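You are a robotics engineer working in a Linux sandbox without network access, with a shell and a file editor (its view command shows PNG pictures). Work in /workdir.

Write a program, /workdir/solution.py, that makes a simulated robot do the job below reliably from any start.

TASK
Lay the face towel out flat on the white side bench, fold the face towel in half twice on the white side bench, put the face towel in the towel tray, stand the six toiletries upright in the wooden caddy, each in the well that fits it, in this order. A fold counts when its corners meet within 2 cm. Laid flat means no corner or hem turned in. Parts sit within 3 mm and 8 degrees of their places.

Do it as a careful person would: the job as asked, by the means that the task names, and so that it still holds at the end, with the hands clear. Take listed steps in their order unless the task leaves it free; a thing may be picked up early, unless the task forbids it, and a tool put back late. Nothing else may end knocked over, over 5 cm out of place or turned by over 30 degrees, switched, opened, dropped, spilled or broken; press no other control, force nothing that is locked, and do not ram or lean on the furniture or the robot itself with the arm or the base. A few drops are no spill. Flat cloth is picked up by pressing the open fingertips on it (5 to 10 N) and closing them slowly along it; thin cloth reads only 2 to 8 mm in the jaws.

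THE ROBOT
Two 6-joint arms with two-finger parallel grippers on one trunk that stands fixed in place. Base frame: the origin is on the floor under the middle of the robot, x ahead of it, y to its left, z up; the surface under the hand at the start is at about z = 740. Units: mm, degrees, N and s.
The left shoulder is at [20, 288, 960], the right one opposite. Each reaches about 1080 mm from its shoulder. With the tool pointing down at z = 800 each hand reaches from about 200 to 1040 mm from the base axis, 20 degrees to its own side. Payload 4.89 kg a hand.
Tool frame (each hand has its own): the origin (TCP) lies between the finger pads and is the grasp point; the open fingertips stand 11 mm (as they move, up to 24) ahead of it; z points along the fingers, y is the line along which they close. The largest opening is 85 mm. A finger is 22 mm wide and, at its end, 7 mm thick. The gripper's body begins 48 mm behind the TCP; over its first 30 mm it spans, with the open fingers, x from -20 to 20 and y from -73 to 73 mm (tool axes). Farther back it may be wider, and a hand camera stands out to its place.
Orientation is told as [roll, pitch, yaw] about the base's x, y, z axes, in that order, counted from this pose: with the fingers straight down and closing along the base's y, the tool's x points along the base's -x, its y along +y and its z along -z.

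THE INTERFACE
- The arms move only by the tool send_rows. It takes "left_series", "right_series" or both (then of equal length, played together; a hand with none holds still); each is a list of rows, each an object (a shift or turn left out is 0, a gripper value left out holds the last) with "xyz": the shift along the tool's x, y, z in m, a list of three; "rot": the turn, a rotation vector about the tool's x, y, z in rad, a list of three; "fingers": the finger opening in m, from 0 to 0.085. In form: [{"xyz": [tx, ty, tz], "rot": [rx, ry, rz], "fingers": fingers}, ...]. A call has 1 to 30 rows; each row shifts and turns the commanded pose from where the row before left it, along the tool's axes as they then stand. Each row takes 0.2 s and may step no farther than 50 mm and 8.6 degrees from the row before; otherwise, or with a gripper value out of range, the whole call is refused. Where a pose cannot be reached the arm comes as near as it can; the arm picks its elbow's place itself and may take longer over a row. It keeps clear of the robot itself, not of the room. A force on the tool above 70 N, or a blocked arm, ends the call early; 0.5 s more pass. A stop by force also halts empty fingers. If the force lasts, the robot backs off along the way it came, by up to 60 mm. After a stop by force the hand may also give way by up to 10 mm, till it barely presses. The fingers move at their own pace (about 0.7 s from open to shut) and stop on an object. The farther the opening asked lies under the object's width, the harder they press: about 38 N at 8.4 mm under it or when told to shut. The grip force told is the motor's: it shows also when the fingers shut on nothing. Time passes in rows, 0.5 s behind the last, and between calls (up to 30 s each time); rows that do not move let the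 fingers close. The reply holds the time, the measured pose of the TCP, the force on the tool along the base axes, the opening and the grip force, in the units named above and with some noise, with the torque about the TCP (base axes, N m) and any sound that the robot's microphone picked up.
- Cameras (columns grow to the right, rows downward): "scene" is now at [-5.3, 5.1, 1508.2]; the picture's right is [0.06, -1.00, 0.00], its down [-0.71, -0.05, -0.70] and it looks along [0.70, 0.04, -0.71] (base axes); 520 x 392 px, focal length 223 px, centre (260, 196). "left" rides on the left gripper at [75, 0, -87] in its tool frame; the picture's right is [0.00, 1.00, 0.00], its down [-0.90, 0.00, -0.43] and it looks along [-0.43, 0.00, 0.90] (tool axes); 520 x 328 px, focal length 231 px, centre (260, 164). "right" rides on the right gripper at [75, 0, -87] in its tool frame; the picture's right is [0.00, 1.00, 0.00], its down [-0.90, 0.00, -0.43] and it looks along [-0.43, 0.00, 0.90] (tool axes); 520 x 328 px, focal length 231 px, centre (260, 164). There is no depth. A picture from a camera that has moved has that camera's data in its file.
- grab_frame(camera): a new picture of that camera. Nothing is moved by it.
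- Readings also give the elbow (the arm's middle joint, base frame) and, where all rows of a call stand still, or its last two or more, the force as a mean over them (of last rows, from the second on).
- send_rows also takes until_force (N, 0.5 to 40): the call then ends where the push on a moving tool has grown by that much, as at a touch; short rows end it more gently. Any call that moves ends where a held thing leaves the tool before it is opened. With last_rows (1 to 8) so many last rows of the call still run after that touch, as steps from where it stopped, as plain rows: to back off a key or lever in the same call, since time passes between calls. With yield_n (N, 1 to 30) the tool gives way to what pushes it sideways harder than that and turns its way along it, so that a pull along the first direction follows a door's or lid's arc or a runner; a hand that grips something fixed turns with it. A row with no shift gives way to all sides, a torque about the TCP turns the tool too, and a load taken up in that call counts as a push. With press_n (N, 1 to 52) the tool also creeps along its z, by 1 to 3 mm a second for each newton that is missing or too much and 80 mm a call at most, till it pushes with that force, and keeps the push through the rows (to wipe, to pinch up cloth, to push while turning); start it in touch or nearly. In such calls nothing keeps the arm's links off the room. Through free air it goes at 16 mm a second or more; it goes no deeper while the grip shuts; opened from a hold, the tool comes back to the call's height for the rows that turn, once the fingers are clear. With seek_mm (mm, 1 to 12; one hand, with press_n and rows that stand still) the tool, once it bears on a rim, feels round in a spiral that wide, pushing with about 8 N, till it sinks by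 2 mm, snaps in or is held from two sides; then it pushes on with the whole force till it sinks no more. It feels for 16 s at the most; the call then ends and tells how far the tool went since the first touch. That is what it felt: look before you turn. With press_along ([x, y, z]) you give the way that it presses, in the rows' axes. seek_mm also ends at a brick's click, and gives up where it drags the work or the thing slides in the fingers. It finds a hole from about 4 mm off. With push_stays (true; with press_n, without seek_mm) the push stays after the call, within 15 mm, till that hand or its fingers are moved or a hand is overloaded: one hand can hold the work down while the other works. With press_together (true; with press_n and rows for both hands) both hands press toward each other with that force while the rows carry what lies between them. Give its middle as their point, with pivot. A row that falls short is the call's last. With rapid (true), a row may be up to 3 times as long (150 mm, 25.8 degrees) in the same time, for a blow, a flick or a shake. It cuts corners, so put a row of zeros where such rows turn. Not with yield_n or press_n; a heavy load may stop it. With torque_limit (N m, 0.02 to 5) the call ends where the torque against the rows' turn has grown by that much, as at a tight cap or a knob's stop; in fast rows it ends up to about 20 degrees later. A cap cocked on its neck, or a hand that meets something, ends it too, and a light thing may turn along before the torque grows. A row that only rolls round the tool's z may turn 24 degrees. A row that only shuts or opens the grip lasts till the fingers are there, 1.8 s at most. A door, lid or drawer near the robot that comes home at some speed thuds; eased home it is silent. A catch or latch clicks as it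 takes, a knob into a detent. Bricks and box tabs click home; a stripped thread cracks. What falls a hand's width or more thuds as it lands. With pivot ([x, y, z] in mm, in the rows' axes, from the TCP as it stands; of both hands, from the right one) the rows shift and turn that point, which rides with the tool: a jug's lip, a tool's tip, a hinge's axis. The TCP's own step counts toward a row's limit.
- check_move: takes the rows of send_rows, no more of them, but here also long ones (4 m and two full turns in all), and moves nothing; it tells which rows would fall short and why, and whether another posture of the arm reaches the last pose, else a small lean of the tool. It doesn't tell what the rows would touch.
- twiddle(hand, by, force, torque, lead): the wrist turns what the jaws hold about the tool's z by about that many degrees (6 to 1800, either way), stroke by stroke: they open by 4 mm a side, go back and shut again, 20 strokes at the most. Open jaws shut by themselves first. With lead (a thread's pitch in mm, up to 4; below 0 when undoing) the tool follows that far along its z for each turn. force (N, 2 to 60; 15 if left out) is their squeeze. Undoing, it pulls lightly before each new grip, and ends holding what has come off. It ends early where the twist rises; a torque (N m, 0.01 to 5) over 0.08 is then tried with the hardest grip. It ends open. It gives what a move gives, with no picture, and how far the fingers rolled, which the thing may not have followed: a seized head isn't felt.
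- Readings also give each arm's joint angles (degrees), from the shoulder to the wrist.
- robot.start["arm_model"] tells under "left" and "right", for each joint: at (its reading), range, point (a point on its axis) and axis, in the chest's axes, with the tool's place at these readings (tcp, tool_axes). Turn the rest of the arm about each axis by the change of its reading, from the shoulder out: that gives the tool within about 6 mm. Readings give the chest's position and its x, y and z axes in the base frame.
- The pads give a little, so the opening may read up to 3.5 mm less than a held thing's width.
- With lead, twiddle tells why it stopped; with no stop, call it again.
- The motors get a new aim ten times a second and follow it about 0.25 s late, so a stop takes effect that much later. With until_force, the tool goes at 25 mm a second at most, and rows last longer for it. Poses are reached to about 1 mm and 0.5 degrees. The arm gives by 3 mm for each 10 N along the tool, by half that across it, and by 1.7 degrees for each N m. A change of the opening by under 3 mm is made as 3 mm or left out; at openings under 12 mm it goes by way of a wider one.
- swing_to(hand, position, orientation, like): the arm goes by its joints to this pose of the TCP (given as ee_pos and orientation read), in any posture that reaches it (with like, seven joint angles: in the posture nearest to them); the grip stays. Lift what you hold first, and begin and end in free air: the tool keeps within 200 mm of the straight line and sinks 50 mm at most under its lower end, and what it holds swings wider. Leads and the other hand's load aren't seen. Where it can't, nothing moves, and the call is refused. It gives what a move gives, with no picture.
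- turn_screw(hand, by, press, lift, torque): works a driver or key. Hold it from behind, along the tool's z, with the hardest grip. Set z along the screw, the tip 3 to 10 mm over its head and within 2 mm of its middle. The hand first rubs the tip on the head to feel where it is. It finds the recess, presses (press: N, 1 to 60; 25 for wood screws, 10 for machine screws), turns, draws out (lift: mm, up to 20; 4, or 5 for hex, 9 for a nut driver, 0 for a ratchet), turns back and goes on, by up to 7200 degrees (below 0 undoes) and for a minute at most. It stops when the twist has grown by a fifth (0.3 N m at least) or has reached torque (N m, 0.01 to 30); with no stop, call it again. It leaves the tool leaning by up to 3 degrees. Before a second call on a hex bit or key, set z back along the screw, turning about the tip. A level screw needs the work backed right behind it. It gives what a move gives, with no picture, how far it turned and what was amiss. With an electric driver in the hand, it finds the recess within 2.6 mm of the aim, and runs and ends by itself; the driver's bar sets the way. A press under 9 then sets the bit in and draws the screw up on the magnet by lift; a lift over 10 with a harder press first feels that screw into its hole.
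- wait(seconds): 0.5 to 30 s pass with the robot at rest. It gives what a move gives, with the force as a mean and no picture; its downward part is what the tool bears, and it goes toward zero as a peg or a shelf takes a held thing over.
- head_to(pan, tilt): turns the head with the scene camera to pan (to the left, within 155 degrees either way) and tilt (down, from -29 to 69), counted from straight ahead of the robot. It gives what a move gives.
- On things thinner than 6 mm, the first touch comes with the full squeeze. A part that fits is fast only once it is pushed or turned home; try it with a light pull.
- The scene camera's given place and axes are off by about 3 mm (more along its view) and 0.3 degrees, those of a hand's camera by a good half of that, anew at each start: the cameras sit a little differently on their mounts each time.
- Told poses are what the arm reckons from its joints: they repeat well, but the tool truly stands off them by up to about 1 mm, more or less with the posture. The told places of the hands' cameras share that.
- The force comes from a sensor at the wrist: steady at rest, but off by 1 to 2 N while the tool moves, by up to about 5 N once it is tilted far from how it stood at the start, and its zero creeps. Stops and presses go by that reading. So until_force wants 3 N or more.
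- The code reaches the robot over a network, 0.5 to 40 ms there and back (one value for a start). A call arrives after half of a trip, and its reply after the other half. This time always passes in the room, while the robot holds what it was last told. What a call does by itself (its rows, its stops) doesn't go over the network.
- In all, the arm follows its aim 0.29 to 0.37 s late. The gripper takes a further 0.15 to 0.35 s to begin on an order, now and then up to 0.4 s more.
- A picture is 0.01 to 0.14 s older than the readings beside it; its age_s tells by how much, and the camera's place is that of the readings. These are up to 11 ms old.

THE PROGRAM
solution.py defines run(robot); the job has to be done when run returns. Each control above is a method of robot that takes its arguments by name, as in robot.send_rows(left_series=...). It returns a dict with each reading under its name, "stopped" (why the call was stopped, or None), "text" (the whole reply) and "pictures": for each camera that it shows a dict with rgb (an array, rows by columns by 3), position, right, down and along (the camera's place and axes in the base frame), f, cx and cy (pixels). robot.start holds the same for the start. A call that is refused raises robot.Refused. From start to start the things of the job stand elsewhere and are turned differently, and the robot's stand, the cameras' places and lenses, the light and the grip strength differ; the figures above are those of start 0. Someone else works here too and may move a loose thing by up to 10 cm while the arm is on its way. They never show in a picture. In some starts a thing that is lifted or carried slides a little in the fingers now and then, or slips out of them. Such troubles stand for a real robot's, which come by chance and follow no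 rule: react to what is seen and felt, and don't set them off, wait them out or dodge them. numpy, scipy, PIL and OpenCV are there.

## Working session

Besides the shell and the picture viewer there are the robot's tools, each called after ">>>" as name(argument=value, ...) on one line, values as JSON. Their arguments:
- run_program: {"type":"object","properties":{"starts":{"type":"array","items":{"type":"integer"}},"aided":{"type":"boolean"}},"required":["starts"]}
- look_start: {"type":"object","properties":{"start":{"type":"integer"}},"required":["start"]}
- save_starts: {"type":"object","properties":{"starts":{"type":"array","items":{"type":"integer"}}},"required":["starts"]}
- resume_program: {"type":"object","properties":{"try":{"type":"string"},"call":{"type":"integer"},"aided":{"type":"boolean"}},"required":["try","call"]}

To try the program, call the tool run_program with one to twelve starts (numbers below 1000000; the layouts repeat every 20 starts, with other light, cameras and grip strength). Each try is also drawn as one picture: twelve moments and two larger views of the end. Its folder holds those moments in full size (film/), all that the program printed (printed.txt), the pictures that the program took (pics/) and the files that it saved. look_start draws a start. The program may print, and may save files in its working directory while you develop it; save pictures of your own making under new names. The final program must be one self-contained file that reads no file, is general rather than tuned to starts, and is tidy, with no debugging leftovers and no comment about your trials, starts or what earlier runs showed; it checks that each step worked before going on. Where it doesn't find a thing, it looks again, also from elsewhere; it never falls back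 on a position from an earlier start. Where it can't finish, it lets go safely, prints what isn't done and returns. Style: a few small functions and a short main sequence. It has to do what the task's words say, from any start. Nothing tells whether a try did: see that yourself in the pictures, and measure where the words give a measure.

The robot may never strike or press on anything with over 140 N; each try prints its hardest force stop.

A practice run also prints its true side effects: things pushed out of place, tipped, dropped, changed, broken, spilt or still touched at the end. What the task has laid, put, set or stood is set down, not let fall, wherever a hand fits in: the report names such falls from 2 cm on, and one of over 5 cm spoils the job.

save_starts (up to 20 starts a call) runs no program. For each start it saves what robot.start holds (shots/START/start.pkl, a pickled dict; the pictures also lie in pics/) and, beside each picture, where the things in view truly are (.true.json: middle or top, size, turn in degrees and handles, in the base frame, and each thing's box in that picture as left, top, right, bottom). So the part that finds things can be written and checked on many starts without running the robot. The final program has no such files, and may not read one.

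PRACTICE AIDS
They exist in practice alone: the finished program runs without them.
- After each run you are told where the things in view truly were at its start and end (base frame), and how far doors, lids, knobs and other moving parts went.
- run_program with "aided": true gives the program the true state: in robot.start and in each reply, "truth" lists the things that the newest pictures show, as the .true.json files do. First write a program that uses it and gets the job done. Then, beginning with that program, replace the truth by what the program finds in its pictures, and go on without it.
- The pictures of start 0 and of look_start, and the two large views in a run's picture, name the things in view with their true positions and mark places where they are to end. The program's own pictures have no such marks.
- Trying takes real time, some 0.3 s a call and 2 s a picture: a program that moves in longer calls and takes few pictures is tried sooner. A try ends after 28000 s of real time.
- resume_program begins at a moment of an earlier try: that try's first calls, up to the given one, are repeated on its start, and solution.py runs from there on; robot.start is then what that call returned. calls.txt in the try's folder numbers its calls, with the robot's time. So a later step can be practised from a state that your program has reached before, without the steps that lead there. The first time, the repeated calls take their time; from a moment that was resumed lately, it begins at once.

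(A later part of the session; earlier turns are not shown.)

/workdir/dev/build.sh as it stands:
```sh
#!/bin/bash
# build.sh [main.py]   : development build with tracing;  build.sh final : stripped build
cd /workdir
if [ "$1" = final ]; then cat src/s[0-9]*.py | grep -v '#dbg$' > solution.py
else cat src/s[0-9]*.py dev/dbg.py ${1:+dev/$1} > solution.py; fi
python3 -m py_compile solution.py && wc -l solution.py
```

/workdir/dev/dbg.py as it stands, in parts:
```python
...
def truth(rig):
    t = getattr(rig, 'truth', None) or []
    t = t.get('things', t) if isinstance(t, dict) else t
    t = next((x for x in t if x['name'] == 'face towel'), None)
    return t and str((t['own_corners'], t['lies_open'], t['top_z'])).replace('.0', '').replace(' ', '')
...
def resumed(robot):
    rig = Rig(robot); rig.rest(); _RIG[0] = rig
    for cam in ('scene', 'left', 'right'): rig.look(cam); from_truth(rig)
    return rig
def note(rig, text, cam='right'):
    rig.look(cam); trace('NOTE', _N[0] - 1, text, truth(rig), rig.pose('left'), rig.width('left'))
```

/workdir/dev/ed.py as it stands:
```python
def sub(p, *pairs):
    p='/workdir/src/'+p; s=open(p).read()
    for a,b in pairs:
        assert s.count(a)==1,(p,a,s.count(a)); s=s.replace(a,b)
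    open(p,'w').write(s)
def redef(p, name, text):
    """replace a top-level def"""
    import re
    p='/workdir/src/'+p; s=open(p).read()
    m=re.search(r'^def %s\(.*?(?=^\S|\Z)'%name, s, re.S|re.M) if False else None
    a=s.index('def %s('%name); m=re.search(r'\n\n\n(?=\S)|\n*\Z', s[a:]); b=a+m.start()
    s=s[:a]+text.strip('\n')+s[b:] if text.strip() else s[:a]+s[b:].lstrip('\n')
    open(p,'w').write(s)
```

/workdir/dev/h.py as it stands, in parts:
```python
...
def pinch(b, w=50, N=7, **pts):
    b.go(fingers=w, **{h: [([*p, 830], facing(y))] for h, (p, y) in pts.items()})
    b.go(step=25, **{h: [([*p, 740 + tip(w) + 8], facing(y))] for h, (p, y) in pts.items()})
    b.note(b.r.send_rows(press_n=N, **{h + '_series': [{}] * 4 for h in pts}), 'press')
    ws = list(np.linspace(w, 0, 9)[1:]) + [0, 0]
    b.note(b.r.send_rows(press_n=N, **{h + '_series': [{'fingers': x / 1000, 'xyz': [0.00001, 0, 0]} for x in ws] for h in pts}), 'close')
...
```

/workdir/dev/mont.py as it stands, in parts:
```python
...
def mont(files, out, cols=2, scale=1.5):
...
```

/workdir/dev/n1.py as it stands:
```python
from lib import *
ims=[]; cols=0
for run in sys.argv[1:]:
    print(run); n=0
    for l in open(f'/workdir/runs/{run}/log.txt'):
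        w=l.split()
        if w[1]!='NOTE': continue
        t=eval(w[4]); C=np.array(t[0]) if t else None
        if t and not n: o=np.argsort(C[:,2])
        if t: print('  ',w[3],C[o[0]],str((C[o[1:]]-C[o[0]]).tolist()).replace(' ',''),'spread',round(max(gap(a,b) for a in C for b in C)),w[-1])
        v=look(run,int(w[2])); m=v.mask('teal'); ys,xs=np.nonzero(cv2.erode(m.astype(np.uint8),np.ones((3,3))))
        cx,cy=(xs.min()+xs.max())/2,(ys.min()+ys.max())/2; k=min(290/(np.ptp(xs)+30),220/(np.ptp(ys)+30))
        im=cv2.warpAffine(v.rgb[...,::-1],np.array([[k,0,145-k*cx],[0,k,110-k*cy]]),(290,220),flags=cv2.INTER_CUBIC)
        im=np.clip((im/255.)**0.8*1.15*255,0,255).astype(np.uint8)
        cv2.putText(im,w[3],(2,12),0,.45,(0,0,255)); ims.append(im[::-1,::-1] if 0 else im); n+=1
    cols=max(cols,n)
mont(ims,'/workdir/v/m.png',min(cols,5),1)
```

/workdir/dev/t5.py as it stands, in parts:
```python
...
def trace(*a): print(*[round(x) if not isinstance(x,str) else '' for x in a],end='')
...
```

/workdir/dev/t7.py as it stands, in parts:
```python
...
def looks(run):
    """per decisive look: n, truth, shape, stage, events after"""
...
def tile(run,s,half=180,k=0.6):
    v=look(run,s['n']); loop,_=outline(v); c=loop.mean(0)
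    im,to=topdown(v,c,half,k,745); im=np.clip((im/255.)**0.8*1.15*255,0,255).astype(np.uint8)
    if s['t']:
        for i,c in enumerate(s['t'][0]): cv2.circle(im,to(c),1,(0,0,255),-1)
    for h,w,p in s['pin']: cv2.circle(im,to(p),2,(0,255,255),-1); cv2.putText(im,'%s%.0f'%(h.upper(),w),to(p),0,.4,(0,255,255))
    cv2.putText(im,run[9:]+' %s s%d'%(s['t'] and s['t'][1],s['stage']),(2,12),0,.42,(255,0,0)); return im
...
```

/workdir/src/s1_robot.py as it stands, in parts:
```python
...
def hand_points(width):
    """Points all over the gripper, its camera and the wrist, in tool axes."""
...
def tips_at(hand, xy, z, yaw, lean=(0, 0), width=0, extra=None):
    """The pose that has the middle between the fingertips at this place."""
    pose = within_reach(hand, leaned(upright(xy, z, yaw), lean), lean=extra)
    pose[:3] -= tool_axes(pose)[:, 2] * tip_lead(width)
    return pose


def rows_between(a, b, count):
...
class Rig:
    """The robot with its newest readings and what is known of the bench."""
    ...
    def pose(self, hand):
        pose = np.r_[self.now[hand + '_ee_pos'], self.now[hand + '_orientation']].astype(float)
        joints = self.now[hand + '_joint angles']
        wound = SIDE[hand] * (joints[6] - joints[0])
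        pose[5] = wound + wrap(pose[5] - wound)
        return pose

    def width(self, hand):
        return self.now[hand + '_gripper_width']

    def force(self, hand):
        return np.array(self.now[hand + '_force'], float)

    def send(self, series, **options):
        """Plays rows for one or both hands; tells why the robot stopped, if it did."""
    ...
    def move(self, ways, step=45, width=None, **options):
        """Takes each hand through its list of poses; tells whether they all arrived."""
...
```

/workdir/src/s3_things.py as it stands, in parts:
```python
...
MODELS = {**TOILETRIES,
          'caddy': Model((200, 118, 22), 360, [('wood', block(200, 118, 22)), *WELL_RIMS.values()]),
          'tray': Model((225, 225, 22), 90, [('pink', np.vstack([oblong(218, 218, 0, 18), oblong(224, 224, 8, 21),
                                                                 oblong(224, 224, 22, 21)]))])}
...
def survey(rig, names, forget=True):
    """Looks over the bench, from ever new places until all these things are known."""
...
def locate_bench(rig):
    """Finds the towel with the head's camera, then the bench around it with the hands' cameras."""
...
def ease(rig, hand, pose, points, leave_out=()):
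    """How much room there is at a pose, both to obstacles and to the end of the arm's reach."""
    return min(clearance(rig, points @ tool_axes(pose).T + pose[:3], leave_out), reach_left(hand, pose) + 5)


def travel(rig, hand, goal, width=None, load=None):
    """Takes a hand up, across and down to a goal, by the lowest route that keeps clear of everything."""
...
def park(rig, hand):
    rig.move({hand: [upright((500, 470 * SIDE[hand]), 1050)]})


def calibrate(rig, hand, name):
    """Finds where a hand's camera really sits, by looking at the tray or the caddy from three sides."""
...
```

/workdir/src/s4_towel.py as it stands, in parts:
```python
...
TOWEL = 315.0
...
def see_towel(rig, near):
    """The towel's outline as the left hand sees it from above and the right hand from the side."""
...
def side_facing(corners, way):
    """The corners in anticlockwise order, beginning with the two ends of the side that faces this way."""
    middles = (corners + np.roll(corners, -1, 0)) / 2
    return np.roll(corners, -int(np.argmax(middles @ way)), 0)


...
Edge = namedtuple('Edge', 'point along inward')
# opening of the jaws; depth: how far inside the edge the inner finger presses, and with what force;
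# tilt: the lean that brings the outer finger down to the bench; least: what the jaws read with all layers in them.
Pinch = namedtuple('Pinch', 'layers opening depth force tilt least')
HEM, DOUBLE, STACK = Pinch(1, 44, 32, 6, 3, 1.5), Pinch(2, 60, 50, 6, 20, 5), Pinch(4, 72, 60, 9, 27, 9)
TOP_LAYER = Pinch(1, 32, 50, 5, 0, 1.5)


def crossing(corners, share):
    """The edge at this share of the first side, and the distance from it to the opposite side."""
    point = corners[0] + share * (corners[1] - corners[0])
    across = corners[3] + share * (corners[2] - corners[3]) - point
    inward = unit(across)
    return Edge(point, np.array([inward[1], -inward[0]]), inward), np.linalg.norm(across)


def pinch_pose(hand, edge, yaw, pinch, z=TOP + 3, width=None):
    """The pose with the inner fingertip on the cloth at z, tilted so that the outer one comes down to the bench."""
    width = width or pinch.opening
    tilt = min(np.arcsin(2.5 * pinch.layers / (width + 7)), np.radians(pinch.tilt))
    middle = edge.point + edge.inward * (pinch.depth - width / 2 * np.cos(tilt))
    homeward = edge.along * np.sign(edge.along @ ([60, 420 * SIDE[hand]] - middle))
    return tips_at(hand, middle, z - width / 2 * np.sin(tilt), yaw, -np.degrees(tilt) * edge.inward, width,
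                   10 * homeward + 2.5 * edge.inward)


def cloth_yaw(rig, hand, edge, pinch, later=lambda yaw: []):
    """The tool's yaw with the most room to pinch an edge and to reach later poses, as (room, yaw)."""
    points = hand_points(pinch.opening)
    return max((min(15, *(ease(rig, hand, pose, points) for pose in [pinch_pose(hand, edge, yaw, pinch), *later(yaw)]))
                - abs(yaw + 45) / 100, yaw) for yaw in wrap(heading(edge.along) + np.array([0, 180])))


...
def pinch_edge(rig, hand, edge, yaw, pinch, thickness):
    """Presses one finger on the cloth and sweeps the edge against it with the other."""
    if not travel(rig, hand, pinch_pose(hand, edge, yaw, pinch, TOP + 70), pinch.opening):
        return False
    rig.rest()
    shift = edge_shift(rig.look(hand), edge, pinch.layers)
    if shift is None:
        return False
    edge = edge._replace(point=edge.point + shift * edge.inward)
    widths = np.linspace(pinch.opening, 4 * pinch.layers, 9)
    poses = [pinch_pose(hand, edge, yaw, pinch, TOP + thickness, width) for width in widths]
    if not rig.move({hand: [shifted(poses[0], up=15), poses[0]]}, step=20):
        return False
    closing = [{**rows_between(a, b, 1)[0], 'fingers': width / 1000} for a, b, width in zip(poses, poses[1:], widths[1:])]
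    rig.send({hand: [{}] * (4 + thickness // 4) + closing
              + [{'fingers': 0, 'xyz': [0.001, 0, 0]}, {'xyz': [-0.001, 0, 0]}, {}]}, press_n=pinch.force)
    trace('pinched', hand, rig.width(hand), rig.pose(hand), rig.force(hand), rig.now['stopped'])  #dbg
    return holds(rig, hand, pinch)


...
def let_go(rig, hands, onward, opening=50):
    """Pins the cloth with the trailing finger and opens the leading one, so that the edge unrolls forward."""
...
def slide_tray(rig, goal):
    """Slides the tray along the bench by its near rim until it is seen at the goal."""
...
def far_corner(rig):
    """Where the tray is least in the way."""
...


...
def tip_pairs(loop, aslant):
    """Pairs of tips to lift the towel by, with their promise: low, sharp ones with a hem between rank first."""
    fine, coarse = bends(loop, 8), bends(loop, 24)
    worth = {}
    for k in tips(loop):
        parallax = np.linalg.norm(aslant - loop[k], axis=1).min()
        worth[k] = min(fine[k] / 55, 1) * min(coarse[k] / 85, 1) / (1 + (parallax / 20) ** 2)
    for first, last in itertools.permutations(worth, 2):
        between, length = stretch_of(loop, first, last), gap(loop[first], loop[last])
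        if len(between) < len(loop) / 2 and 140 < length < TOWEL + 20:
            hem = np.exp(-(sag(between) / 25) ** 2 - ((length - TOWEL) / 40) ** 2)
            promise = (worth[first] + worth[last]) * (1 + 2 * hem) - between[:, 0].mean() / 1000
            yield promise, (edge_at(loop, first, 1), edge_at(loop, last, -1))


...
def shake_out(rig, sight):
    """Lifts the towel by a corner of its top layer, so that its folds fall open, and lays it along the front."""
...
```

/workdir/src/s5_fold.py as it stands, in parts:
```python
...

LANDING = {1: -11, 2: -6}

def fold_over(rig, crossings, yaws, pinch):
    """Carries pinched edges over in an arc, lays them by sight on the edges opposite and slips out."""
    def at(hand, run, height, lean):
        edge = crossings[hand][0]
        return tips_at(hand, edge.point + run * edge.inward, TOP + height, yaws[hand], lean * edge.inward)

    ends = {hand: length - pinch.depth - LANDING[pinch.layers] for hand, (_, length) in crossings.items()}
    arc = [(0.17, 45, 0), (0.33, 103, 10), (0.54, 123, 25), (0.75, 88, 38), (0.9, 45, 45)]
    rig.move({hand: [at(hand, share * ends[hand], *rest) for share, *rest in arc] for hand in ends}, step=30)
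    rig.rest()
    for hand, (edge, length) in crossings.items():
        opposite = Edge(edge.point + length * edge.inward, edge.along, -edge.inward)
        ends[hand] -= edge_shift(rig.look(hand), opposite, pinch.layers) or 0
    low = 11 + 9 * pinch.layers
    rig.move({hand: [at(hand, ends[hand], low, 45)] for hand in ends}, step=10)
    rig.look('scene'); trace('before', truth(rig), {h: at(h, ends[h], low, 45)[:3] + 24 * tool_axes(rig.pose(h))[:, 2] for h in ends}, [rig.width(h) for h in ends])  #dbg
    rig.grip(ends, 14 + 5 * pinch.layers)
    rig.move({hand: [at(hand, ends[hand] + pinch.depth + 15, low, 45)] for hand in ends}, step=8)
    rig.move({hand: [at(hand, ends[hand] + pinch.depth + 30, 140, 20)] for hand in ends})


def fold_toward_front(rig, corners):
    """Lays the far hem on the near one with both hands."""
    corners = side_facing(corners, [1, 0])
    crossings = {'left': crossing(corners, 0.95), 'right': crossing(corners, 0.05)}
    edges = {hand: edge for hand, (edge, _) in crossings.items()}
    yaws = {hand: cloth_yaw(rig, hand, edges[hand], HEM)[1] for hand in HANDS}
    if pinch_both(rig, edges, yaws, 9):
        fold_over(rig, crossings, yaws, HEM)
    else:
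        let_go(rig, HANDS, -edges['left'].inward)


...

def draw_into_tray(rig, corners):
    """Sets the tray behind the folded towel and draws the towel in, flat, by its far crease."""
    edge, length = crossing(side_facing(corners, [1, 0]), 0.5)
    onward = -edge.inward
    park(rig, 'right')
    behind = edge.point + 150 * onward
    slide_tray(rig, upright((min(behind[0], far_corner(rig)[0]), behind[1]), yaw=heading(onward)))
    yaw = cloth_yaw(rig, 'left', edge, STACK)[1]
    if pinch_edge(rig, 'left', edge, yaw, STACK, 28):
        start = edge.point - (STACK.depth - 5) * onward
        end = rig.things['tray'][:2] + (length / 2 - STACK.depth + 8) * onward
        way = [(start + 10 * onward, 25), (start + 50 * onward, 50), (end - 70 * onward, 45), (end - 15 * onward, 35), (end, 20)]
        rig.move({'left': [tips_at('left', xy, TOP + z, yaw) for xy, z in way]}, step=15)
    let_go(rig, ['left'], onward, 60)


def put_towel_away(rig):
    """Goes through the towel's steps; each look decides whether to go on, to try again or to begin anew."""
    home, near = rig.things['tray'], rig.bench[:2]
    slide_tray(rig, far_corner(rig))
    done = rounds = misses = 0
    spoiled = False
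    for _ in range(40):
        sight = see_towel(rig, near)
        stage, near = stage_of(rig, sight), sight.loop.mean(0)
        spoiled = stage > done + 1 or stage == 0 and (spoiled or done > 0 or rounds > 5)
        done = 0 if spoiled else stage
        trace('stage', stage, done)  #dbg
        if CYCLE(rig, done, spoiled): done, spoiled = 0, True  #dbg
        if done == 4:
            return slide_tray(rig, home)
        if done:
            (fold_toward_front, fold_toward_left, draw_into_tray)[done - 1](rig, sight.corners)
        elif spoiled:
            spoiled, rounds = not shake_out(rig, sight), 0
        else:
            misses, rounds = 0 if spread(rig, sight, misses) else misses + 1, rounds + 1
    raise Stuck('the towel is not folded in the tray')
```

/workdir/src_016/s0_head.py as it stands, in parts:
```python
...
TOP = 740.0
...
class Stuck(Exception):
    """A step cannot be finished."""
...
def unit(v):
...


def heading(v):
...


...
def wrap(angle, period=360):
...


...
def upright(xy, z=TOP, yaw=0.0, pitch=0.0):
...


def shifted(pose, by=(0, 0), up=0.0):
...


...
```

View /workdir/v/m.png

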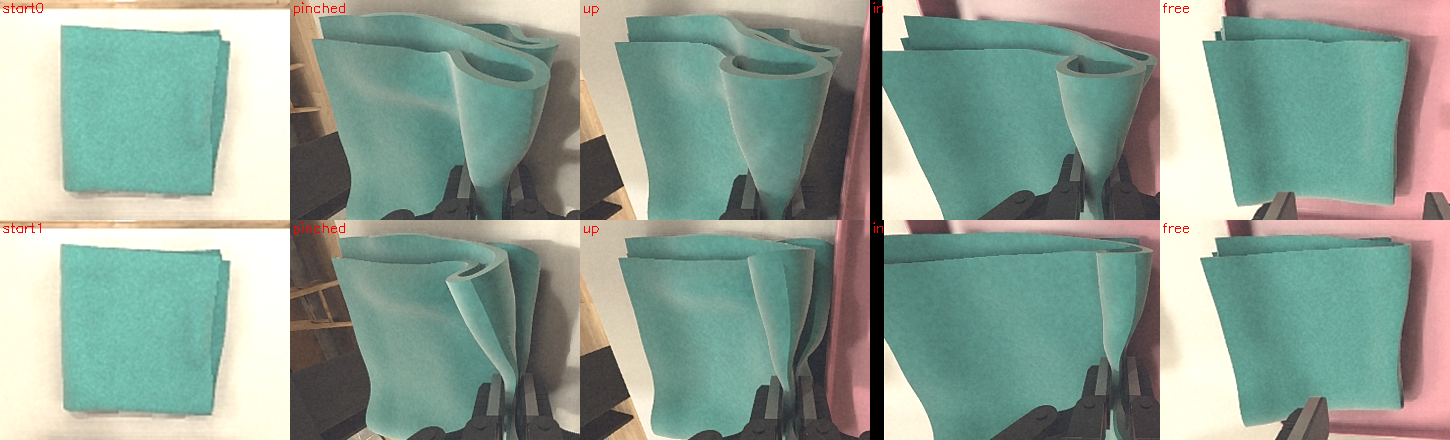

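```bash
cd /workdir; cat > dev/m_x.py <<'E'
def CYCLE(*a): return False
def pick():
    import os
    for k in range(99):
        try: os.mkdir('/tmp/variant_%d' % k); return k
        except FileExistsError: pass
def squeeze(rig, xy, yaw, opening, z, force):
    travel(rig, 'left', tips_at('left', xy, TOP + 60, yaw, width=opening), opening)
    widths = np.linspace(opening, 16, 11)
    poses = [tips_at('left', xy, TOP + z, yaw, width=w) for w in widths]
    rig.move({'left': [poses[0]]}, step=15)
    closing = [{**rows_between(a, b, 1)[0], 'fingers': w / 1000} for a, b, w in zip(poses, poses[1:], widths[1:])]
    rig.send({'left': [{}] * 10 + closing + [{'fingers': 0, 'xyz': [0.001, 0, 0]}, {'xyz': [-0.001, 0, 0]}, {}]}, press_n=force)
    trace('pinched', 'left', rig.width('left'), rig.pose('left'), rig.force('left'))
def release(rig, opening):
    rig.send({'left': [{}] * 3 + [{'fingers': w / 1000} for w in np.linspace(rig.width('left'), opening, 9)[1:]] + [{}] * 2}, press_n=4)
    rig.move({'left': [shifted(rig.pose('left'), up=up) for up in (25, 120)]}, step=25)
def run(robot):
    rig = resumed(robot); K = pick(); trace('variant', K)
    t = eval(truth(rig)); near = np.array(t[0])[0, :2] + [80, -80]
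    sight = see_towel(rig, near); corners = side_facing(sight.corners, [1, 0]); note(rig, 'start%d' % K, 'left')
    middle = corners.mean(0); tray = rig.things['tray'][:2]
    rig.move({'right': [upright((middle[0] + 60, middle[1] - 330), 900, 90, -25)]})
    if K == 0:
        yaw = -93; xy = middle
        squeeze(rig, xy, yaw, 80, 26, 14); note(rig, 'pinched', 'left')
        rig.move({'left': [tips_at('left', xy, TOP + 50, yaw)]}, step=10); note(rig, 'up')
        rig.move({'left': [tips_at('left', xy, TOP + 110, yaw), tips_at('left', tray, TOP + 110, yaw)]}, step=15); note(rig, 'over')
        rig.move({'left': [tips_at('left', tray, TOP + 22, yaw)]}, step=10); note(rig, 'down', 'left')
        release(rig, 80); note(rig, 'free', 'left')
    else:
        out = unit(corners[0] - middle); xy = corners[0] - 27 * out; yaw = heading(out)
        squeeze(rig, xy, yaw, 85, 5, 4); note(rig, 'pinched', 'left')
        rig.move({'left': [tips_at('left', xy + 20 * out, TOP + 50, yaw)]}, step=10); note(rig, 'up')
        end = xy + tray - middle
        rig.move({'left': [tips_at('left', xy + 20 * out, TOP + 215, yaw), tips_at('left', end - 150 * out, TOP + 215, yaw)]}, step=15); note(rig, 'over')
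        rig.move({'left': [tips_at('left', end - 150 * out, TOP + 180, yaw), tips_at('left', end - 40 * out, TOP + 50, yaw), tips_at('left', end, TOP + 10, yaw)]}, step=10); note(rig, 'down', 'left')
        release(rig, 60); note(rig, 'free', 'left')
E
rm -rf /tmp/variant_*; dev/build.sh m_x.py
```

```text
1318 solution.py
```

>>> resume_program(try="019_start2", call=154, aided=true)

```text
start 2: the program ran to its end; ended at 285 s after 23 calls; force stops 0; side effects: none; picture: runs/030_start2/film.png
truly, at the start (base frame, mm): face towel middle [673.0, 178.0, 763.0], its own corners [[779.0, 213.0, 745.0], [672.0, 140.0, 742.0], [728.0, 100.0, 743.0], [589.0, 313.0, 743.0]], 25% lying open; white side bench top [748.0, 140.0, 740.0], turned 90.0 degrees; towel tray top [778.0, 455.0, 744.0], turned -93.0 degrees; wooden caddy middle [822.0, -114.0, 751.0], turned -1.0 degrees; toner bottle middle [638.0, -86.0, 782.0], turned 65.0 degrees; face oil bottle middle [556.0, -306.0, 777.0], turned 68.0 degrees; mask brush middle [609.0, -277.0, 779.0], turned -56.0 degrees; mask jar middle [659.0, -193.0, 758.0], turned -21.0 degrees; wrapped face soap middle [884.0, -232.0, 759.0], turned -162.0 degrees; balm stick middle [538.0, -173.0, 767.0], turned 66.0 degrees; pink pyjama shorts middle [621.0, -466.0, 781.0], its own corners (two of the hem, then the upper outer ends) [[577.0, -451.0, 745.0], [585.0, -562.0, 746.0], [698.0, -566.0, 745.0], [720.0, -437.0, 747.0]], the middle of its top edge [649.0, -532.0, 745.0], 17% lying open; towel tray middle [778.0, 455.0, 751.0], turned -93.0 degrees; washing basket middle [625.0, -486.0, 780.0], turned -90.0 degrees
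truly, at the end (base frame, mm): face towel middle [827.0, 256.0, 760.0], its own corners [[758.0, 330.0, 748.0], [764.0, 337.0, 760.0], [755.0, 322.0, 768.0], [794.0, 328.0, 747.0]], 24% lying open; white side bench top [748.0, 140.0, 740.0], turned 90.0 degrees; towel tray top [831.0, 250.0, 744.0], turned -93.0 degrees; wooden caddy middle [822.0, -114.0, 751.0], turned -1.0 degrees; toner bottle middle [638.0, -86.0, 782.0], turned 65.0 degrees; face oil bottle middle [556.0, -306.0, 777.0], turned 68.0 degrees; mask brush middle [609.0, -277.0, 779.0], turned -56.0 degrees; mask jar middle [659.0, -193.0, 758.0], turned -21.0 degrees; wrapped face soap middle [884.0, -232.0, 759.0], turned -162.0 degrees; balm stick middle [538.0, -173.0, 767.0], turned 66.0 degrees; towel tray middle [831.0, 250.0, 751.0], turned -93.0 degrees; light switch rocker middle [986.0, 450.0, 1143.0], turned to 7.0 degrees (shut -7.0, open 7.0); pink pyjama shorts middle [621.0, -466.0, 781.0], its own corners (two of the hem, then the upper outer ends) [[577.0, -451.0, 745.0], [585.0, -562.0, 746.0], [698.0, -566.0, 745.0], [720.0, -437.0, 747.0]], the middle of its top edge [649.0, -532.0, 745.0], 17% lying open; washing basket middle [625.0, -486.0, 780.0], turned -90.0 degrees
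truly, parts that move: light switch rocker turns from -7 (shut) to 7 (open) degrees: 7 at the start, 7 to 7 on the way, 7 at the end
```

>>> resume_program(try="019_start2", call=154, aided=true)

```text
start 2: the program ran to its end; ended at 299 s after 23 calls; force stops 0; side effects: none; picture: runs/031_start2/film.png
truly, at the start (base frame, mm): face towel middle [673.0, 178.0, 763.0], its own corners [[779.0, 213.0, 745.0], [672.0, 140.0, 742.0], [728.0, 100.0, 743.0], [589.0, 313.0, 743.0]], 25% lying open; white side bench top [748.0, 140.0, 740.0], turned 90.0 degrees; towel tray top [778.0, 455.0, 744.0], turned -93.0 degrees; wooden caddy middle [822.0, -114.0, 751.0], turned -1.0 degrees; toner bottle middle [638.0, -86.0, 782.0], turned 65.0 degrees; face oil bottle middle [556.0, -306.0, 777.0], turned 68.0 degrees; mask brush middle [609.0, -277.0, 779.0], turned -56.0 degrees; mask jar middle [659.0, -193.0, 758.0], turned -21.0 degrees; wrapped face soap middle [884.0, -232.0, 759.0], turned -162.0 degrees; balm stick middle [538.0, -173.0, 767.0], turned 66.0 degrees; pink pyjama shorts middle [621.0, -466.0, 781.0], its own corners (two of the hem, then the upper outer ends) [[577.0, -451.0, 745.0], [585.0, -562.0, 746.0], [698.0, -566.0, 745.0], [720.0, -437.0, 747.0]], the middle of its top edge [649.0, -532.0, 745.0], 17% lying open; towel tray middle [778.0, 455.0, 751.0], turned -93.0 degrees; washing basket middle [625.0, -486.0, 780.0], turned -90.0 degrees
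truly, at the end (base frame, mm): face towel middle [840.0, 250.0, 760.0], its own corners [[766.0, 321.0, 752.0], [778.0, 338.0, 753.0], [765.0, 324.0, 762.0], [756.0, 300.0, 750.0]], 25% lying open; white side bench top [748.0, 140.0, 740.0], turned 90.0 degrees; towel tray top [831.0, 250.0, 744.0], turned -93.0 degrees; wooden caddy middle [822.0, -114.0, 751.0], turned -1.0 degrees; toner bottle middle [638.0, -86.0, 782.0], turned 65.0 degrees; face oil bottle middle [556.0, -306.0, 777.0], turned 68.0 degrees; mask brush middle [609.0, -277.0, 779.0], turned -56.0 degrees; mask jar middle [659.0, -193.0, 758.0], turned -21.0 degrees; wrapped face soap middle [884.0, -232.0, 759.0], turned -162.0 degrees; balm stick middle [538.0, -173.0, 767.0], turned 66.0 degrees; towel tray middle [831.0, 250.0, 751.0], turned -93.0 degrees; light switch rocker middle [986.0, 450.0, 1143.0], turned to 7.0 degrees (shut -7.0, open 7.0); pink pyjama shorts middle [621.0, -466.0, 781.0], its own corners (two of the hem, then the upper outer ends) [[577.0, -451.0, 745.0], [585.0, -562.0, 746.0], [698.0, -566.0, 745.0], [720.0, -437.0, 747.0]], the middle of its top edge [649.0, -532.0, 745.0], 17% lying open; washing basket middle [625.0, -486.0, 780.0], turned -90.0 degrees
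truly, parts that move: light switch rocker turns from -7 (shut) to 7 (open) degrees: 7 at the start, 7 to 7 on the way, 7 at the end
```

```bash
cd /workdir/dev; sed -i 's/min(cols,5)/min(cols,6)/' n1.py; python3 n1.py 030_start2 031_start2; grep -h pinched ../runs/03[01]_start2/log.txt | grep -v NOTE
```

```text
030_start2
   start0 [523 338 743] [[-4,-3,5],[8,6,12],[5,-5,18]] spread 15 85.2
   pinched [558 339 743] [[-4,-2,5],[7,5,11],[-1,-8,17]] spread 15 19.2
   up [586 343 744] [[-6,0,3],[-7,7,23],[-15,-4,27]] spread 16 18.0
   over [835 327 797] [[-7,4,11],[-27,9,34],[-32,-1,38]] spread 32 18.0
   down [828 327 747] [[-32,-1,0],[-32,4,19],[-35,-6,23]] spread 36 18.0
   free [794 328 747] [[-36,2,1],[-30,9,13],[-39,-6,21]] spread 39 80.0
031_start2
   start1 [523 338 743] [[-4,-3,5],[8,6,12],[5,-5,18]] spread 15 85.2
   pinched [526 338 743] [[-3,-2,6],[7,5,12],[0,-10,18]] spread 17 8.1
   up [551 309 743] [[-3,-2,6],[8,6,12],[1,-9,18]] spread 17 8.1
   over [749 287 783] [[-7,45,25],[-18,73,40],[-31,67,57]] spread 75 8.1
   down [756 300 750] [[10,21,1],[22,38,3],[8,24,11]] spread 44 8.1
   free [756 300 750] [[10,21,2],[22,38,3],[9,24,12]] spread 44 60.1
269/42 pinched left 19.2 [602,260,777,0.40,0.20,-92.9] [-0.20,-2.4,14.3]
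273/62 pinched left 8.1 [660,199,764,0.00,0.00,-47.2] [-0.40,0.00,5.7]
```

View /workdir/v/m.png

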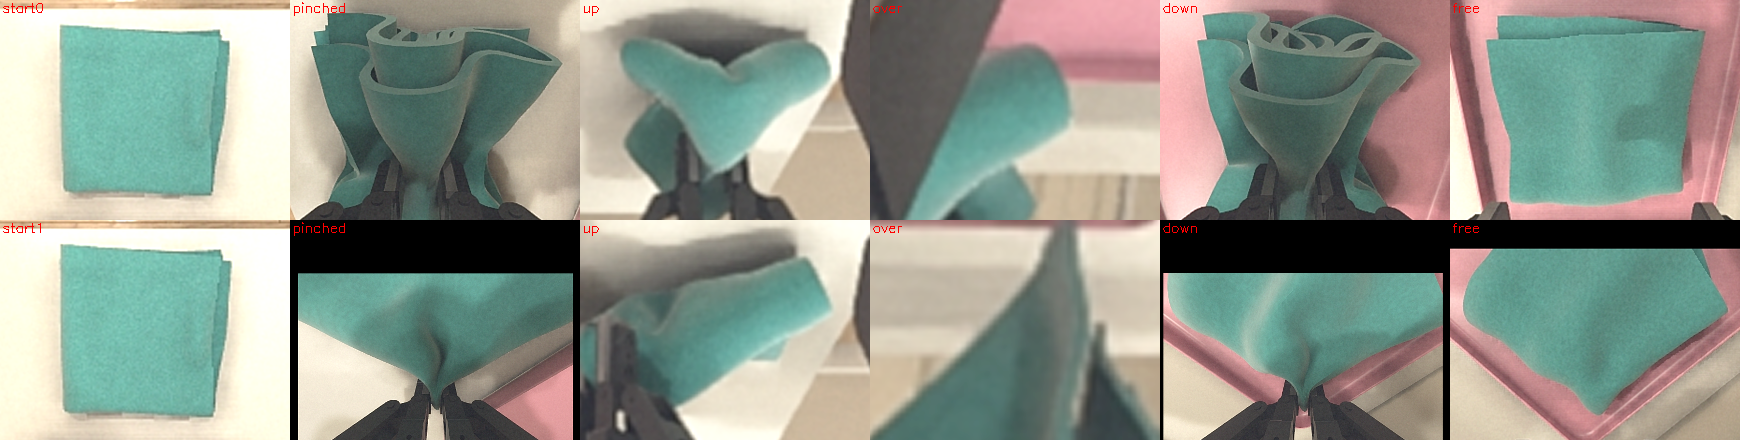

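```bash
cd /workdir; python3 - <<'E'
s=open('dev/m_x.py').read()
a=s.index("    if K == 0:")
s=s[:a]+'''    edge, length = crossing(corners, 0.5); onward = -edge.inward; yaw = heading(onward)
    depth, opening, high = [(22, 62, 65), (40, 76, 75)][K]
    xy = edge.point - depth * onward; end = xy + tray - middle + 6 * onward
    squeeze(rig, xy, yaw, opening, 26, 14); note(rig, 'pinched', 'left')
    def at(xy, z): return tips_at('left', xy, TOP + z, yaw)
    rig.move({'left': [at(xy + 15 * onward, high)]}, step=10); note(rig, 'up', 'left')
    rig.move({'left': [at(end - 90 * onward, high)]}, step=15); note(rig, 'over')
    rig.move({'left': [at(end - 30 * onward, 45), at(end, 22)]}, step=10); note(rig, 'down', 'left')
    release(rig, opening); note(rig, 'free', 'left')
'''
open('dev/m_x.py','w').write(s)
E
rm -rf /tmp/variant_*; dev/build.sh m_x.py
```

```text
1312 solution.py
```

>>> resume_program(try="019_start2", call=154, aided=true)

```text
start 2: the program ran to its end; ended at 286 s after 23 calls; force stops 0; side effects: none; picture: runs/032_start2/film.png
truly, at the start (base frame, mm): face towel middle [673.0, 178.0, 763.0], its own corners [[779.0, 213.0, 745.0], [672.0, 140.0, 742.0], [728.0, 100.0, 743.0], [589.0, 313.0, 743.0]], 25% lying open; white side bench top [748.0, 140.0, 740.0], turned 90.0 degrees; towel tray top [778.0, 455.0, 744.0], turned -93.0 degrees; wooden caddy middle [822.0, -114.0, 751.0], turned -1.0 degrees; toner bottle middle [638.0, -86.0, 782.0], turned 65.0 degrees; face oil bottle middle [556.0, -306.0, 777.0], turned 68.0 degrees; mask brush middle [609.0, -277.0, 779.0], turned -56.0 degrees; mask jar middle [659.0, -193.0, 758.0], turned -21.0 degrees; wrapped face soap middle [884.0, -232.0, 759.0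], turned -162.0 degrees; balm stick middle [538.0, -173.0, 767.0], turned 66.0 degrees; pink pyjama shorts middle [621.0, -466.0, 781.0], its own corners (two of the hem, then the upper outer ends) [[577.0, -451.0, 745.0], [585.0, -562.0, 746.0], [698.0, -566.0, 745.0], [720.0, -437.0, 747.0]], the middle of its top edge [649.0, -532.0, 745.0], 17% lying open; towel tray middle [778.0, 455.0, 751.0], turned -93.0 degrees; washing basket middle [625.0, -486.0, 780.0], turned -90.0 degrees
truly, at the end (base frame, mm): face towel middle [837.0, 253.0, 758.0], its own corners [[762.0, 329.0, 753.0], [775.0, 337.0, 760.0], [768.0, 323.0, 766.0], [762.0, 331.0, 747.0]], 26% lying open; white side bench top [748.0, 140.0, 740.0], turned 90.0 degrees; towel tray top [831.0, 250.0, 744.0], turned -93.0 degrees; wooden caddy middle [822.0, -114.0, 751.0], turned -1.0 degrees; toner bottle middle [638.0, -86.0, 782.0], turned 65.0 degrees; face oil bottle middle [556.0, -306.0, 777.0], turned 68.0 degrees; mask brush middle [609.0, -277.0, 779.0], turned -56.0 degrees; mask jar middle [659.0, -193.0, 758.0], turned -21.0 degrees; wrapped face soap middle [884.0, -232.0, 759.0], turned -162.0 degrees; balm stick middle [538.0, -173.0, 767.0], turned 66.0 degrees; towel tray middle [831.0, 250.0, 751.0], turned -93.0 degrees; light switch rocker middle [986.0, 450.0, 1143.0], turned to 7.0 degrees (shut -7.0, open 7.0); pink pyjama shorts middle [621.0, -466.0, 781.0], its own corners (two of the hem, then the upper outer ends) [[577.0, -451.0, 745.0], [585.0, -562.0, 746.0], [698.0, -566.0, 745.0], [720.0, -437.0, 747.0]], the middle of its top edge [649.0, -532.0, 745.0], 17% lying open; washing basket middle [625.0, -486.0, 780.0], turned -90.0 degrees
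truly, parts that move: light switch rocker turns from -7 (shut) to 7 (open) degrees: 7 at the start, 7 to 7 on the way, 7 at the end
```

>>> resume_program(try="019_start2", call=154, aided=true)

```text
start 2: the program ran to its end; ended at 282 s after 23 calls; force stops 0; side effects: none; picture: runs/033_start2/film.png
truly, at the start (base frame, mm): face towel middle [673.0, 178.0, 763.0], its own corners [[779.0, 213.0, 745.0], [672.0, 140.0, 742.0], [728.0, 100.0, 743.0], [589.0, 313.0, 743.0]], 25% lying open; white side bench top [748.0, 140.0, 740.0], turned 90.0 degrees; towel tray top [778.0, 455.0, 744.0], turned -93.0 degrees; wooden caddy middle [822.0, -114.0, 751.0], turned -1.0 degrees; toner bottle middle [638.0, -86.0, 782.0], turned 65.0 degrees; face oil bottle middle [556.0, -306.0, 777.0], turned 68.0 degrees; mask brush middle [609.0, -277.0, 779.0], turned -56.0 degrees; mask jar middle [659.0, -193.0, 758.0], turned -21.0 degrees; wrapped face soap middle [884.0, -232.0, 759.0], turned -162.0 degrees; balm stick middle [538.0, -173.0, 767.0], turned 66.0 degrees; pink pyjama shorts middle [621.0, -466.0, 781.0], its own corners (two of the hem, then the upper outer ends) [[577.0, -451.0, 745.0], [585.0, -562.0, 746.0], [698.0, -566.0, 745.0], [720.0, -437.0, 747.0]], the middle of its top edge [649.0, -532.0, 745.0], 17% lying open; towel tray middle [778.0, 455.0, 751.0], turned -93.0 degrees; washing basket middle [625.0, -486.0, 780.0], turned -90.0 degrees
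truly, at the end (base frame, mm): face towel middle [838.0, 247.0, 765.0], its own corners [[786.0, 335.0, 747.0], [797.0, 339.0, 753.0], [787.0, 329.0, 759.0], [753.0, 255.0, 747.0]], 21% lying open; white side bench top [748.0, 140.0, 740.0], turned 90.0 degrees; towel tray top [831.0, 250.0, 744.0], turned -93.0 degrees; wooden caddy middle [822.0, -114.0, 751.0], turned -1.0 degrees; toner bottle middle [638.0, -86.0, 782.0], turned 65.0 degrees; face oil bottle middle [556.0, -306.0, 777.0], turned 68.0 degrees; mask brush middle [609.0, -277.0, 779.0], turned -56.0 degrees; mask jar middle [659.0, -193.0, 758.0], turned -21.0 degrees; wrapped face soap middle [884.0, -232.0, 759.0], turned -162.0 degrees; balm stick middle [538.0, -173.0, 767.0], turned 66.0 degrees; towel tray middle [831.0, 250.0, 751.0], turned -93.0 degrees; light switch rocker middle [986.0, 450.0, 1143.0], turned to 7.0 degrees (shut -7.0, open 7.0); pink pyjama shorts middle [621.0, -466.0, 781.0], its own corners (two of the hem, then the upper outer ends) [[577.0, -451.0, 745.0], [585.0, -562.0, 746.0], [698.0, -566.0, 745.0], [720.0, -437.0, 747.0]], the middle of its top edge [649.0, -532.0, 745.0], 17% lying open; washing basket middle [625.0, -486.0, 780.0], turned -90.0 degrees
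truly, parts that move: light switch rocker turns from -7 (shut) to 7 (open) degrees: 7 at the start, 7 to 7 on the way, 7 at the end
```

```bash
cd /workdir/dev; python3 n1.py 032_start2 033_start2; grep -h pinched ../runs/03[23]_start2/log.txt | grep -v NOTE
```

```text
032_start2
   start0 [523 338 743] [[-4,-3,5],[8,6,12],[5,-5,18]] spread 15 85.2
   pinched [531 339 744] [[-4,-3,4],[7,5,11],[2,-7,17]] spread 14 14.3
   up [554 332 743] [[-4,-3,5],[7,5,11],[-1,-8,17]] spread 15 13.6
   over [683 321 744] [[-2,-2,5],[9,8,19],[2,-6,23]] spread 16 13.6
   down [768 330 747] [[0,-2,6],[14,4,13],[5,-10,19]] spread 17 13.6
   free [762 331 747] [[0,-2,6],[13,6,13],[6,-8,19]] spread 16 62.9
033_start2
   start1 [523 338 743] [[-4,-3,5],[8,6,12],[5,-5,18]] spread 15 85.2
   pinched [539 339 743] [[-4,-2,5],[9,4,12],[2,-6,18]] spread 14 18.3
   up [564 317 743] [[-4,-1,5],[7,4,7],[-3,-3,23]] spread 12 17.7
   over [700 297 743] [[-5,21,15],[4,28,22],[-5,19,37]] spread 28 17.7
   down [750 255 747] [[18,65,1],[29,71,6],[23,60,15]] spread 77 17.7
   free [753 255 747] [[33,80,0],[44,84,6],[34,74,12]] spread 95 76.0
267/38 pinched left 14.3 [661,258,776,-0.10,-0.50,-2.9] [2.3,0.60,13.1]
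269/38 pinched left 18.3 [644,259,776,-0.20,-0.60,-3.1] [-0.50,-1.4,15.7]
```

View /workdir/v/m.png

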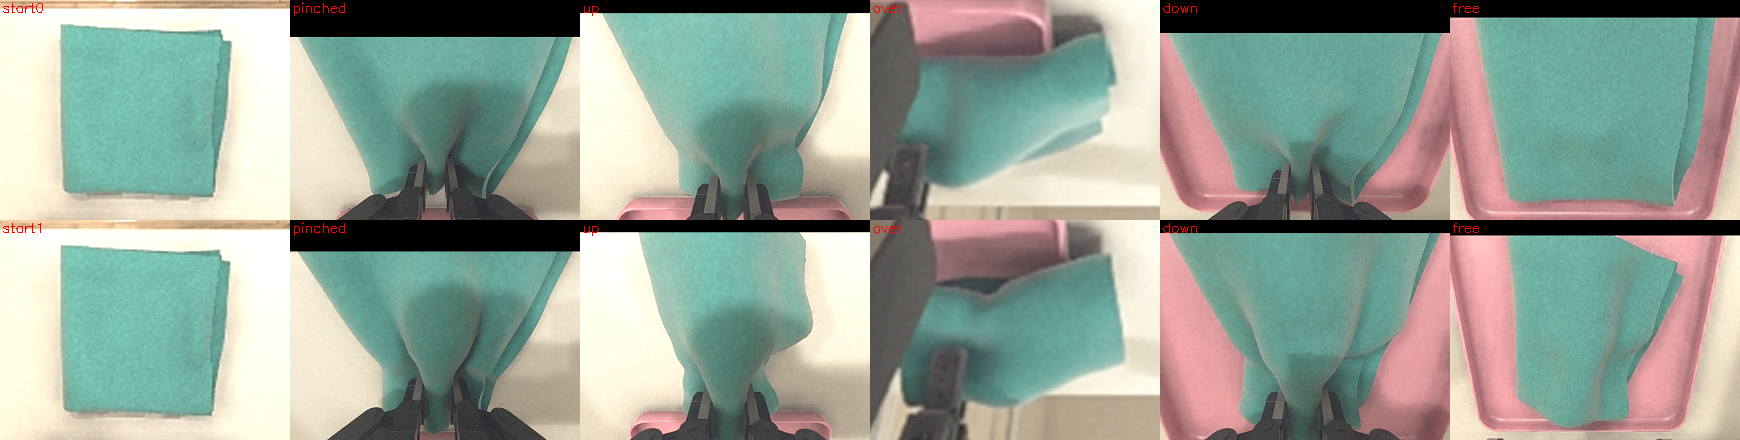

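```bash
cd /workdir/dev; grep -vE "find|look|move None|travel|towel|shape" ../runs/019_start2/log.txt | awk -F/ '$1>272 && $1<420' | cut -c1-130 | head -40; python3 - <<'E'
from t7 import *
ims=[]
for run,idx in (('019_start2',(5,6,7,12,20,27)),('019_start10',(5,6,7,8,14,15)),('019_start11',(5,6,7,8,9,10))):
    S=looks(run)
    ims+=[tile(run,S[i],200,0.55) for i in idx]
mont(ims,'/workdir/v/m.png',6,1)
E
```

```text
275/531 stage 0 0
283/537 edge 9 -3.0
289/557 pinched left 8.1 [793,304,783,-0.10,0.00,-88.4] [-0.80,-0.50,5.7] None
310/601 stage 0 0
313/605 tray [831,249,740,0.00,0.00,-3.4] [863,528,740,0.00,0.00,-0.21]
331/623 tray [864,528,740,0.00,0.00,-0.56] [863,528,740,0.00,0.00,-0.21]
331/623 place 29.6 38.0
331/623 pair 14.7 [532,188] [642,55.6] l-33.1 r-11.0
331/623 pair 14.4 [581,415] [519,206] l-102 r-96.4
331/623 pair 14.2 [581,415] [534,244] l-102 r-121
331/623 pair 14.5 [522,222] [642,55.6] l-96.4 r-11.0
337/629 edge 9 0.00
344/646 pinched right 0.00 [548,204,777,3.3,0.00,-96.2] [-0.20,-0.60,4.2] None
354/661 stage 0 0
354/661 place 29.6 38.0
356/664 stage 0 0
356/665 place 29.6 38.0
359/668 stage 0 0
359/668 place 29.6 38.0
361/672 stage 0 0
361/672 place 29.6 40.0
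363/675 stage 0 0
363/675 place 29.6 38.0
366/678 stage 0 0
373/685 edge 9 -1.0
379/695 pinched left 4.0 [623,404,771,0.20,-0.20,-83.5] [0.70,-0.80,5.6] None
396/728 stage 0 0
396/728 place 29.6 38.0
398/731 stage 0 0
398/731 place 29.6 38.0
401/734 stage 0 0
401/734 place 29.6 38.0
403/737 stage 0 0
403/737 place 29.6 38.0
405/740 stage 0 0
405/740 place 29.6 38.0
407/744 stage 0 0
407/744 place 29.6 38.0
410/747 stage 0 0
417/753 edge 9 -0.50
```

View /workdir/v/m.png

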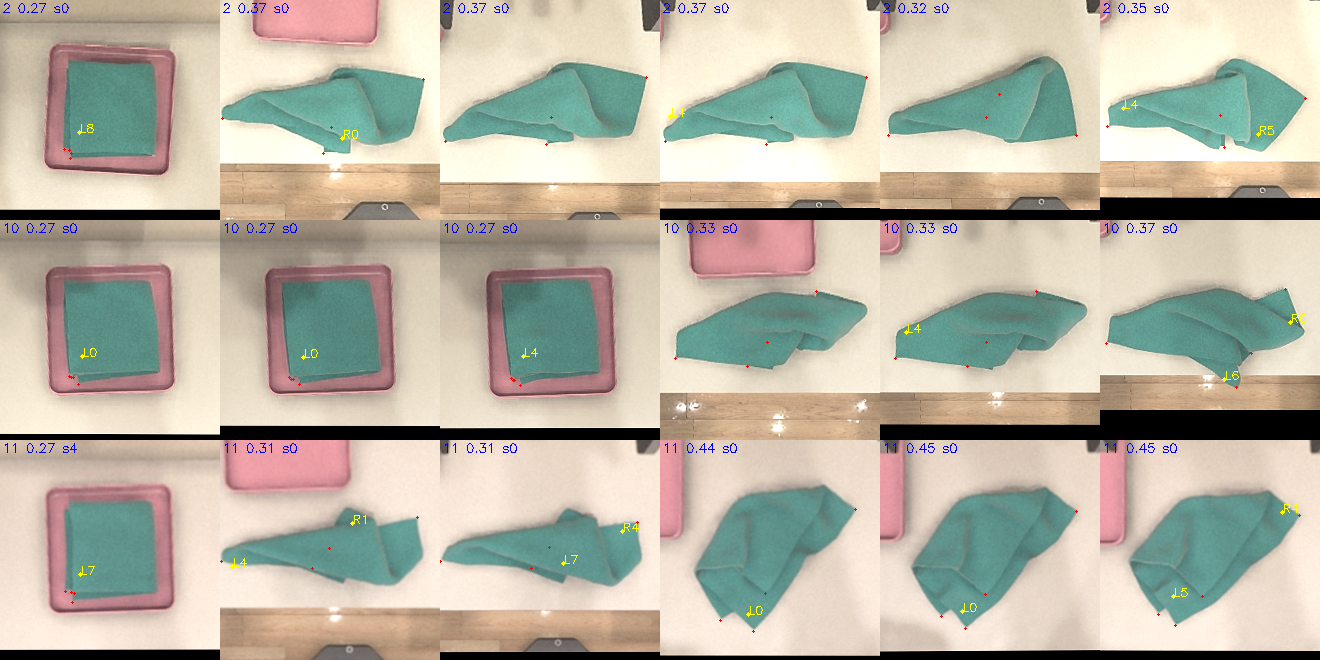

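```bash
cd /workdir/dev; cp -r ../src ../src_019; python3 - <<'E'
from ed import *
sub('s4_towel.py',
("""# opening of the jaws; depth: how far inside the edge the inner finger presses, and with what force;
# tilt: the lean that brings the outer finger down to the bench; least: what the jaws read with all layers in them.
Pinch = namedtuple('Pinch', 'layers opening depth force tilt least')
HEM, DOUBLE, STACK = Pinch(1, 44, 32, 6, 3, 1.5), Pinch(2, 60, 50, 6, 20, 5), Pinch(4, 72, 60, 9, 27, 9)
TOP_LAYER = Pinch(1, 32, 50, 5, 0, 1.5)
""","""# across: whether the jaws close across the edge or along it; depth: how far inside the edge they press;
# tilt: the lean that brings the outer finger down to the bench; least: what the jaws read with the cloth in them.
Pinch = namedtuple('Pinch', 'layers across opening depth force tilt least')
HEM = Pinch(1, True, 44, 32, 6, 3, 1.5)
DOUBLE = Pinch(2, True, 48, 38, 6, 20, 5)
STACK = Pinch(4, False, 62, 22, 14, 0, 9)
TOP_LAYER = Pinch(1, True, 38, 52, 6, 0, 1.5)
"""),
("def crossing(corners, share):","def crossing(corners, share, skew=0.0):"),
("across = corners[3] + share * (corners[2] - corners[3]) - point","across = corners[3] + (share + skew) * (corners[2] - corners[3]) - point"),
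("(pinch.depth - width / 2 * np.cos(tilt))","(pinch.depth - pinch.across * width / 2 * np.cos(tilt))"),
("""    points = hand_points(pinch.opening)
    return max((min(15, *(ease(rig, hand, pose, points) for pose in [pinch_pose(hand, edge, yaw, pinch), *later(yaw)]))
                - abs(yaw + 45) / 100, yaw) for yaw in wrap(heading(edge.along) + np.array([0, 180])))""",
"""    points = hand_points(pinch.opening)
    yaws = wrap(heading(edge.along if pinch.across else edge.inward) + np.array([0, 180]))
    return max((min(15, *(ease(rig, hand, pose, points) for pose in [pinch_pose(hand, edge, yaw, pinch), *later(yaw)]))
                - abs(yaw + 45) / 100, yaw) for yaw in yaws)"""),
('"""Presses one finger on the cloth and sweeps the edge against it with the other."""','"""Looks where the edge is, presses the fingertips on the cloth and closes them slowly along it."""'),
("if len(between) < len(loop) / 2 and 140 < length < TOWEL + 20:","if len(between) <= len(loop) / 2 and length > 140:"),
("promise = (worth[first] + worth[last]) * (1 + 2 * hem) - between[:, 0].mean() / 1000","promise = (worth[first] + worth[last]) * (2 * hem + (1 if length < TOWEL + 20 else 0.5))\n            promise -= between[:, 0].mean() / 1000"),
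)
sub('s5_fold.py',
("LANDING = {1: -11, 2: -6}","# How far past the opposite edge a fold of one or two layers is laid, since it draws back when let go.\nOVERSHOOT = {1: 12, 2: 13}"),
("length - pinch.depth - LANDING[pinch.layers]","length - pinch.depth + OVERSHOOT[pinch.layers]"),
('"""Lays the far hem on the near one with both hands."""','"""Lays the far hem on the near one, a little to the left, as that layer is the inner one in the next fold."""'),
("crossings = {'left': crossing(corners, 0.95), 'right': crossing(corners, 0.05)}","crossings = {'left': crossing(corners, 0.95, 0.014), 'right': crossing(corners, 0.05, 0.014)}"),
("""        elif spoiled:
            spoiled, rounds = not shake_out(rig, sight), 0
""","""        elif spoiled:
            spoiled, rounds, misses = not shake_out(rig, sight), 0, 0
"""),
("(spoiled or done > 0 or rounds > 5)","(spoiled or done > 0 or rounds > 5 or misses > 3)"),
)
redef('s5_fold.py','draw_into_tray','''
def draw_into_tray(rig, corners):
    """Sets the tray behind the folded towel and draws the towel in by its far edge, its near edge trailing low."""
    edge, length = crossing(side_facing(corners, [1, 0]), 0.5)
    onward = -edge.inward
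    park(rig, 'right')
    behind = edge.point + 145 * onward
    slide_tray(rig, upright((min(behind[0], far_corner(rig)[0]), behind[1]), yaw=heading(onward)))
    yaw = cloth_yaw(rig, 'left', edge, STACK)[1]
    if pinch_edge(rig, 'left', edge, yaw, STACK, 26):
        end = rig.things['tray'][:2] + (length / 2 - STACK.depth + 6) * onward
        way = [(edge.point - 7 * onward, HIGH), (end - 90 * onward, HIGH), (end - 30 * onward, 45), (end, 22)]
        rig.move({'left': [tips_at('left', xy, TOP + z, yaw) for xy, z in way]}, step=12)
    let_go(rig, ['left'], [0, 0], STACK.opening)
''')
E
cat > m_fold.py <<'E'
def run(robot):
    rig = Rig(robot)
    locate_bench(rig)
    survey(rig, list(MODELS))
    calibrate(rig, 'left', 'tray')
    try:
        put_towel_away(rig)
    except Stuck as e:
        print(e)
_C = [0]; HIGH = 65
def CYCLE(rig, done, spoiled):
    global STACK, HIGH
    if rig.now['clock'] > 900 and done in (0, 4): raise Stuck('enough')
    if done == 1:
        _C[0] += 1
        k = (_C[0] + int(rig.robot.start['left_ee_pos'][0])) % 2
        STACK, HIGH = ((Pinch(4, False, 62, 22, 14, 0, 9), 65), (Pinch(4, False, 64, 16, 12, 0, 9), 57))[k]
        trace('variant', k)
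    return done == 4
E
sed -i 's/for _ in range(40):/for _ in range(60):/' ../src/s5_fold.py; ./build.sh m_fold.py
```

```text
1303 solution.py
```

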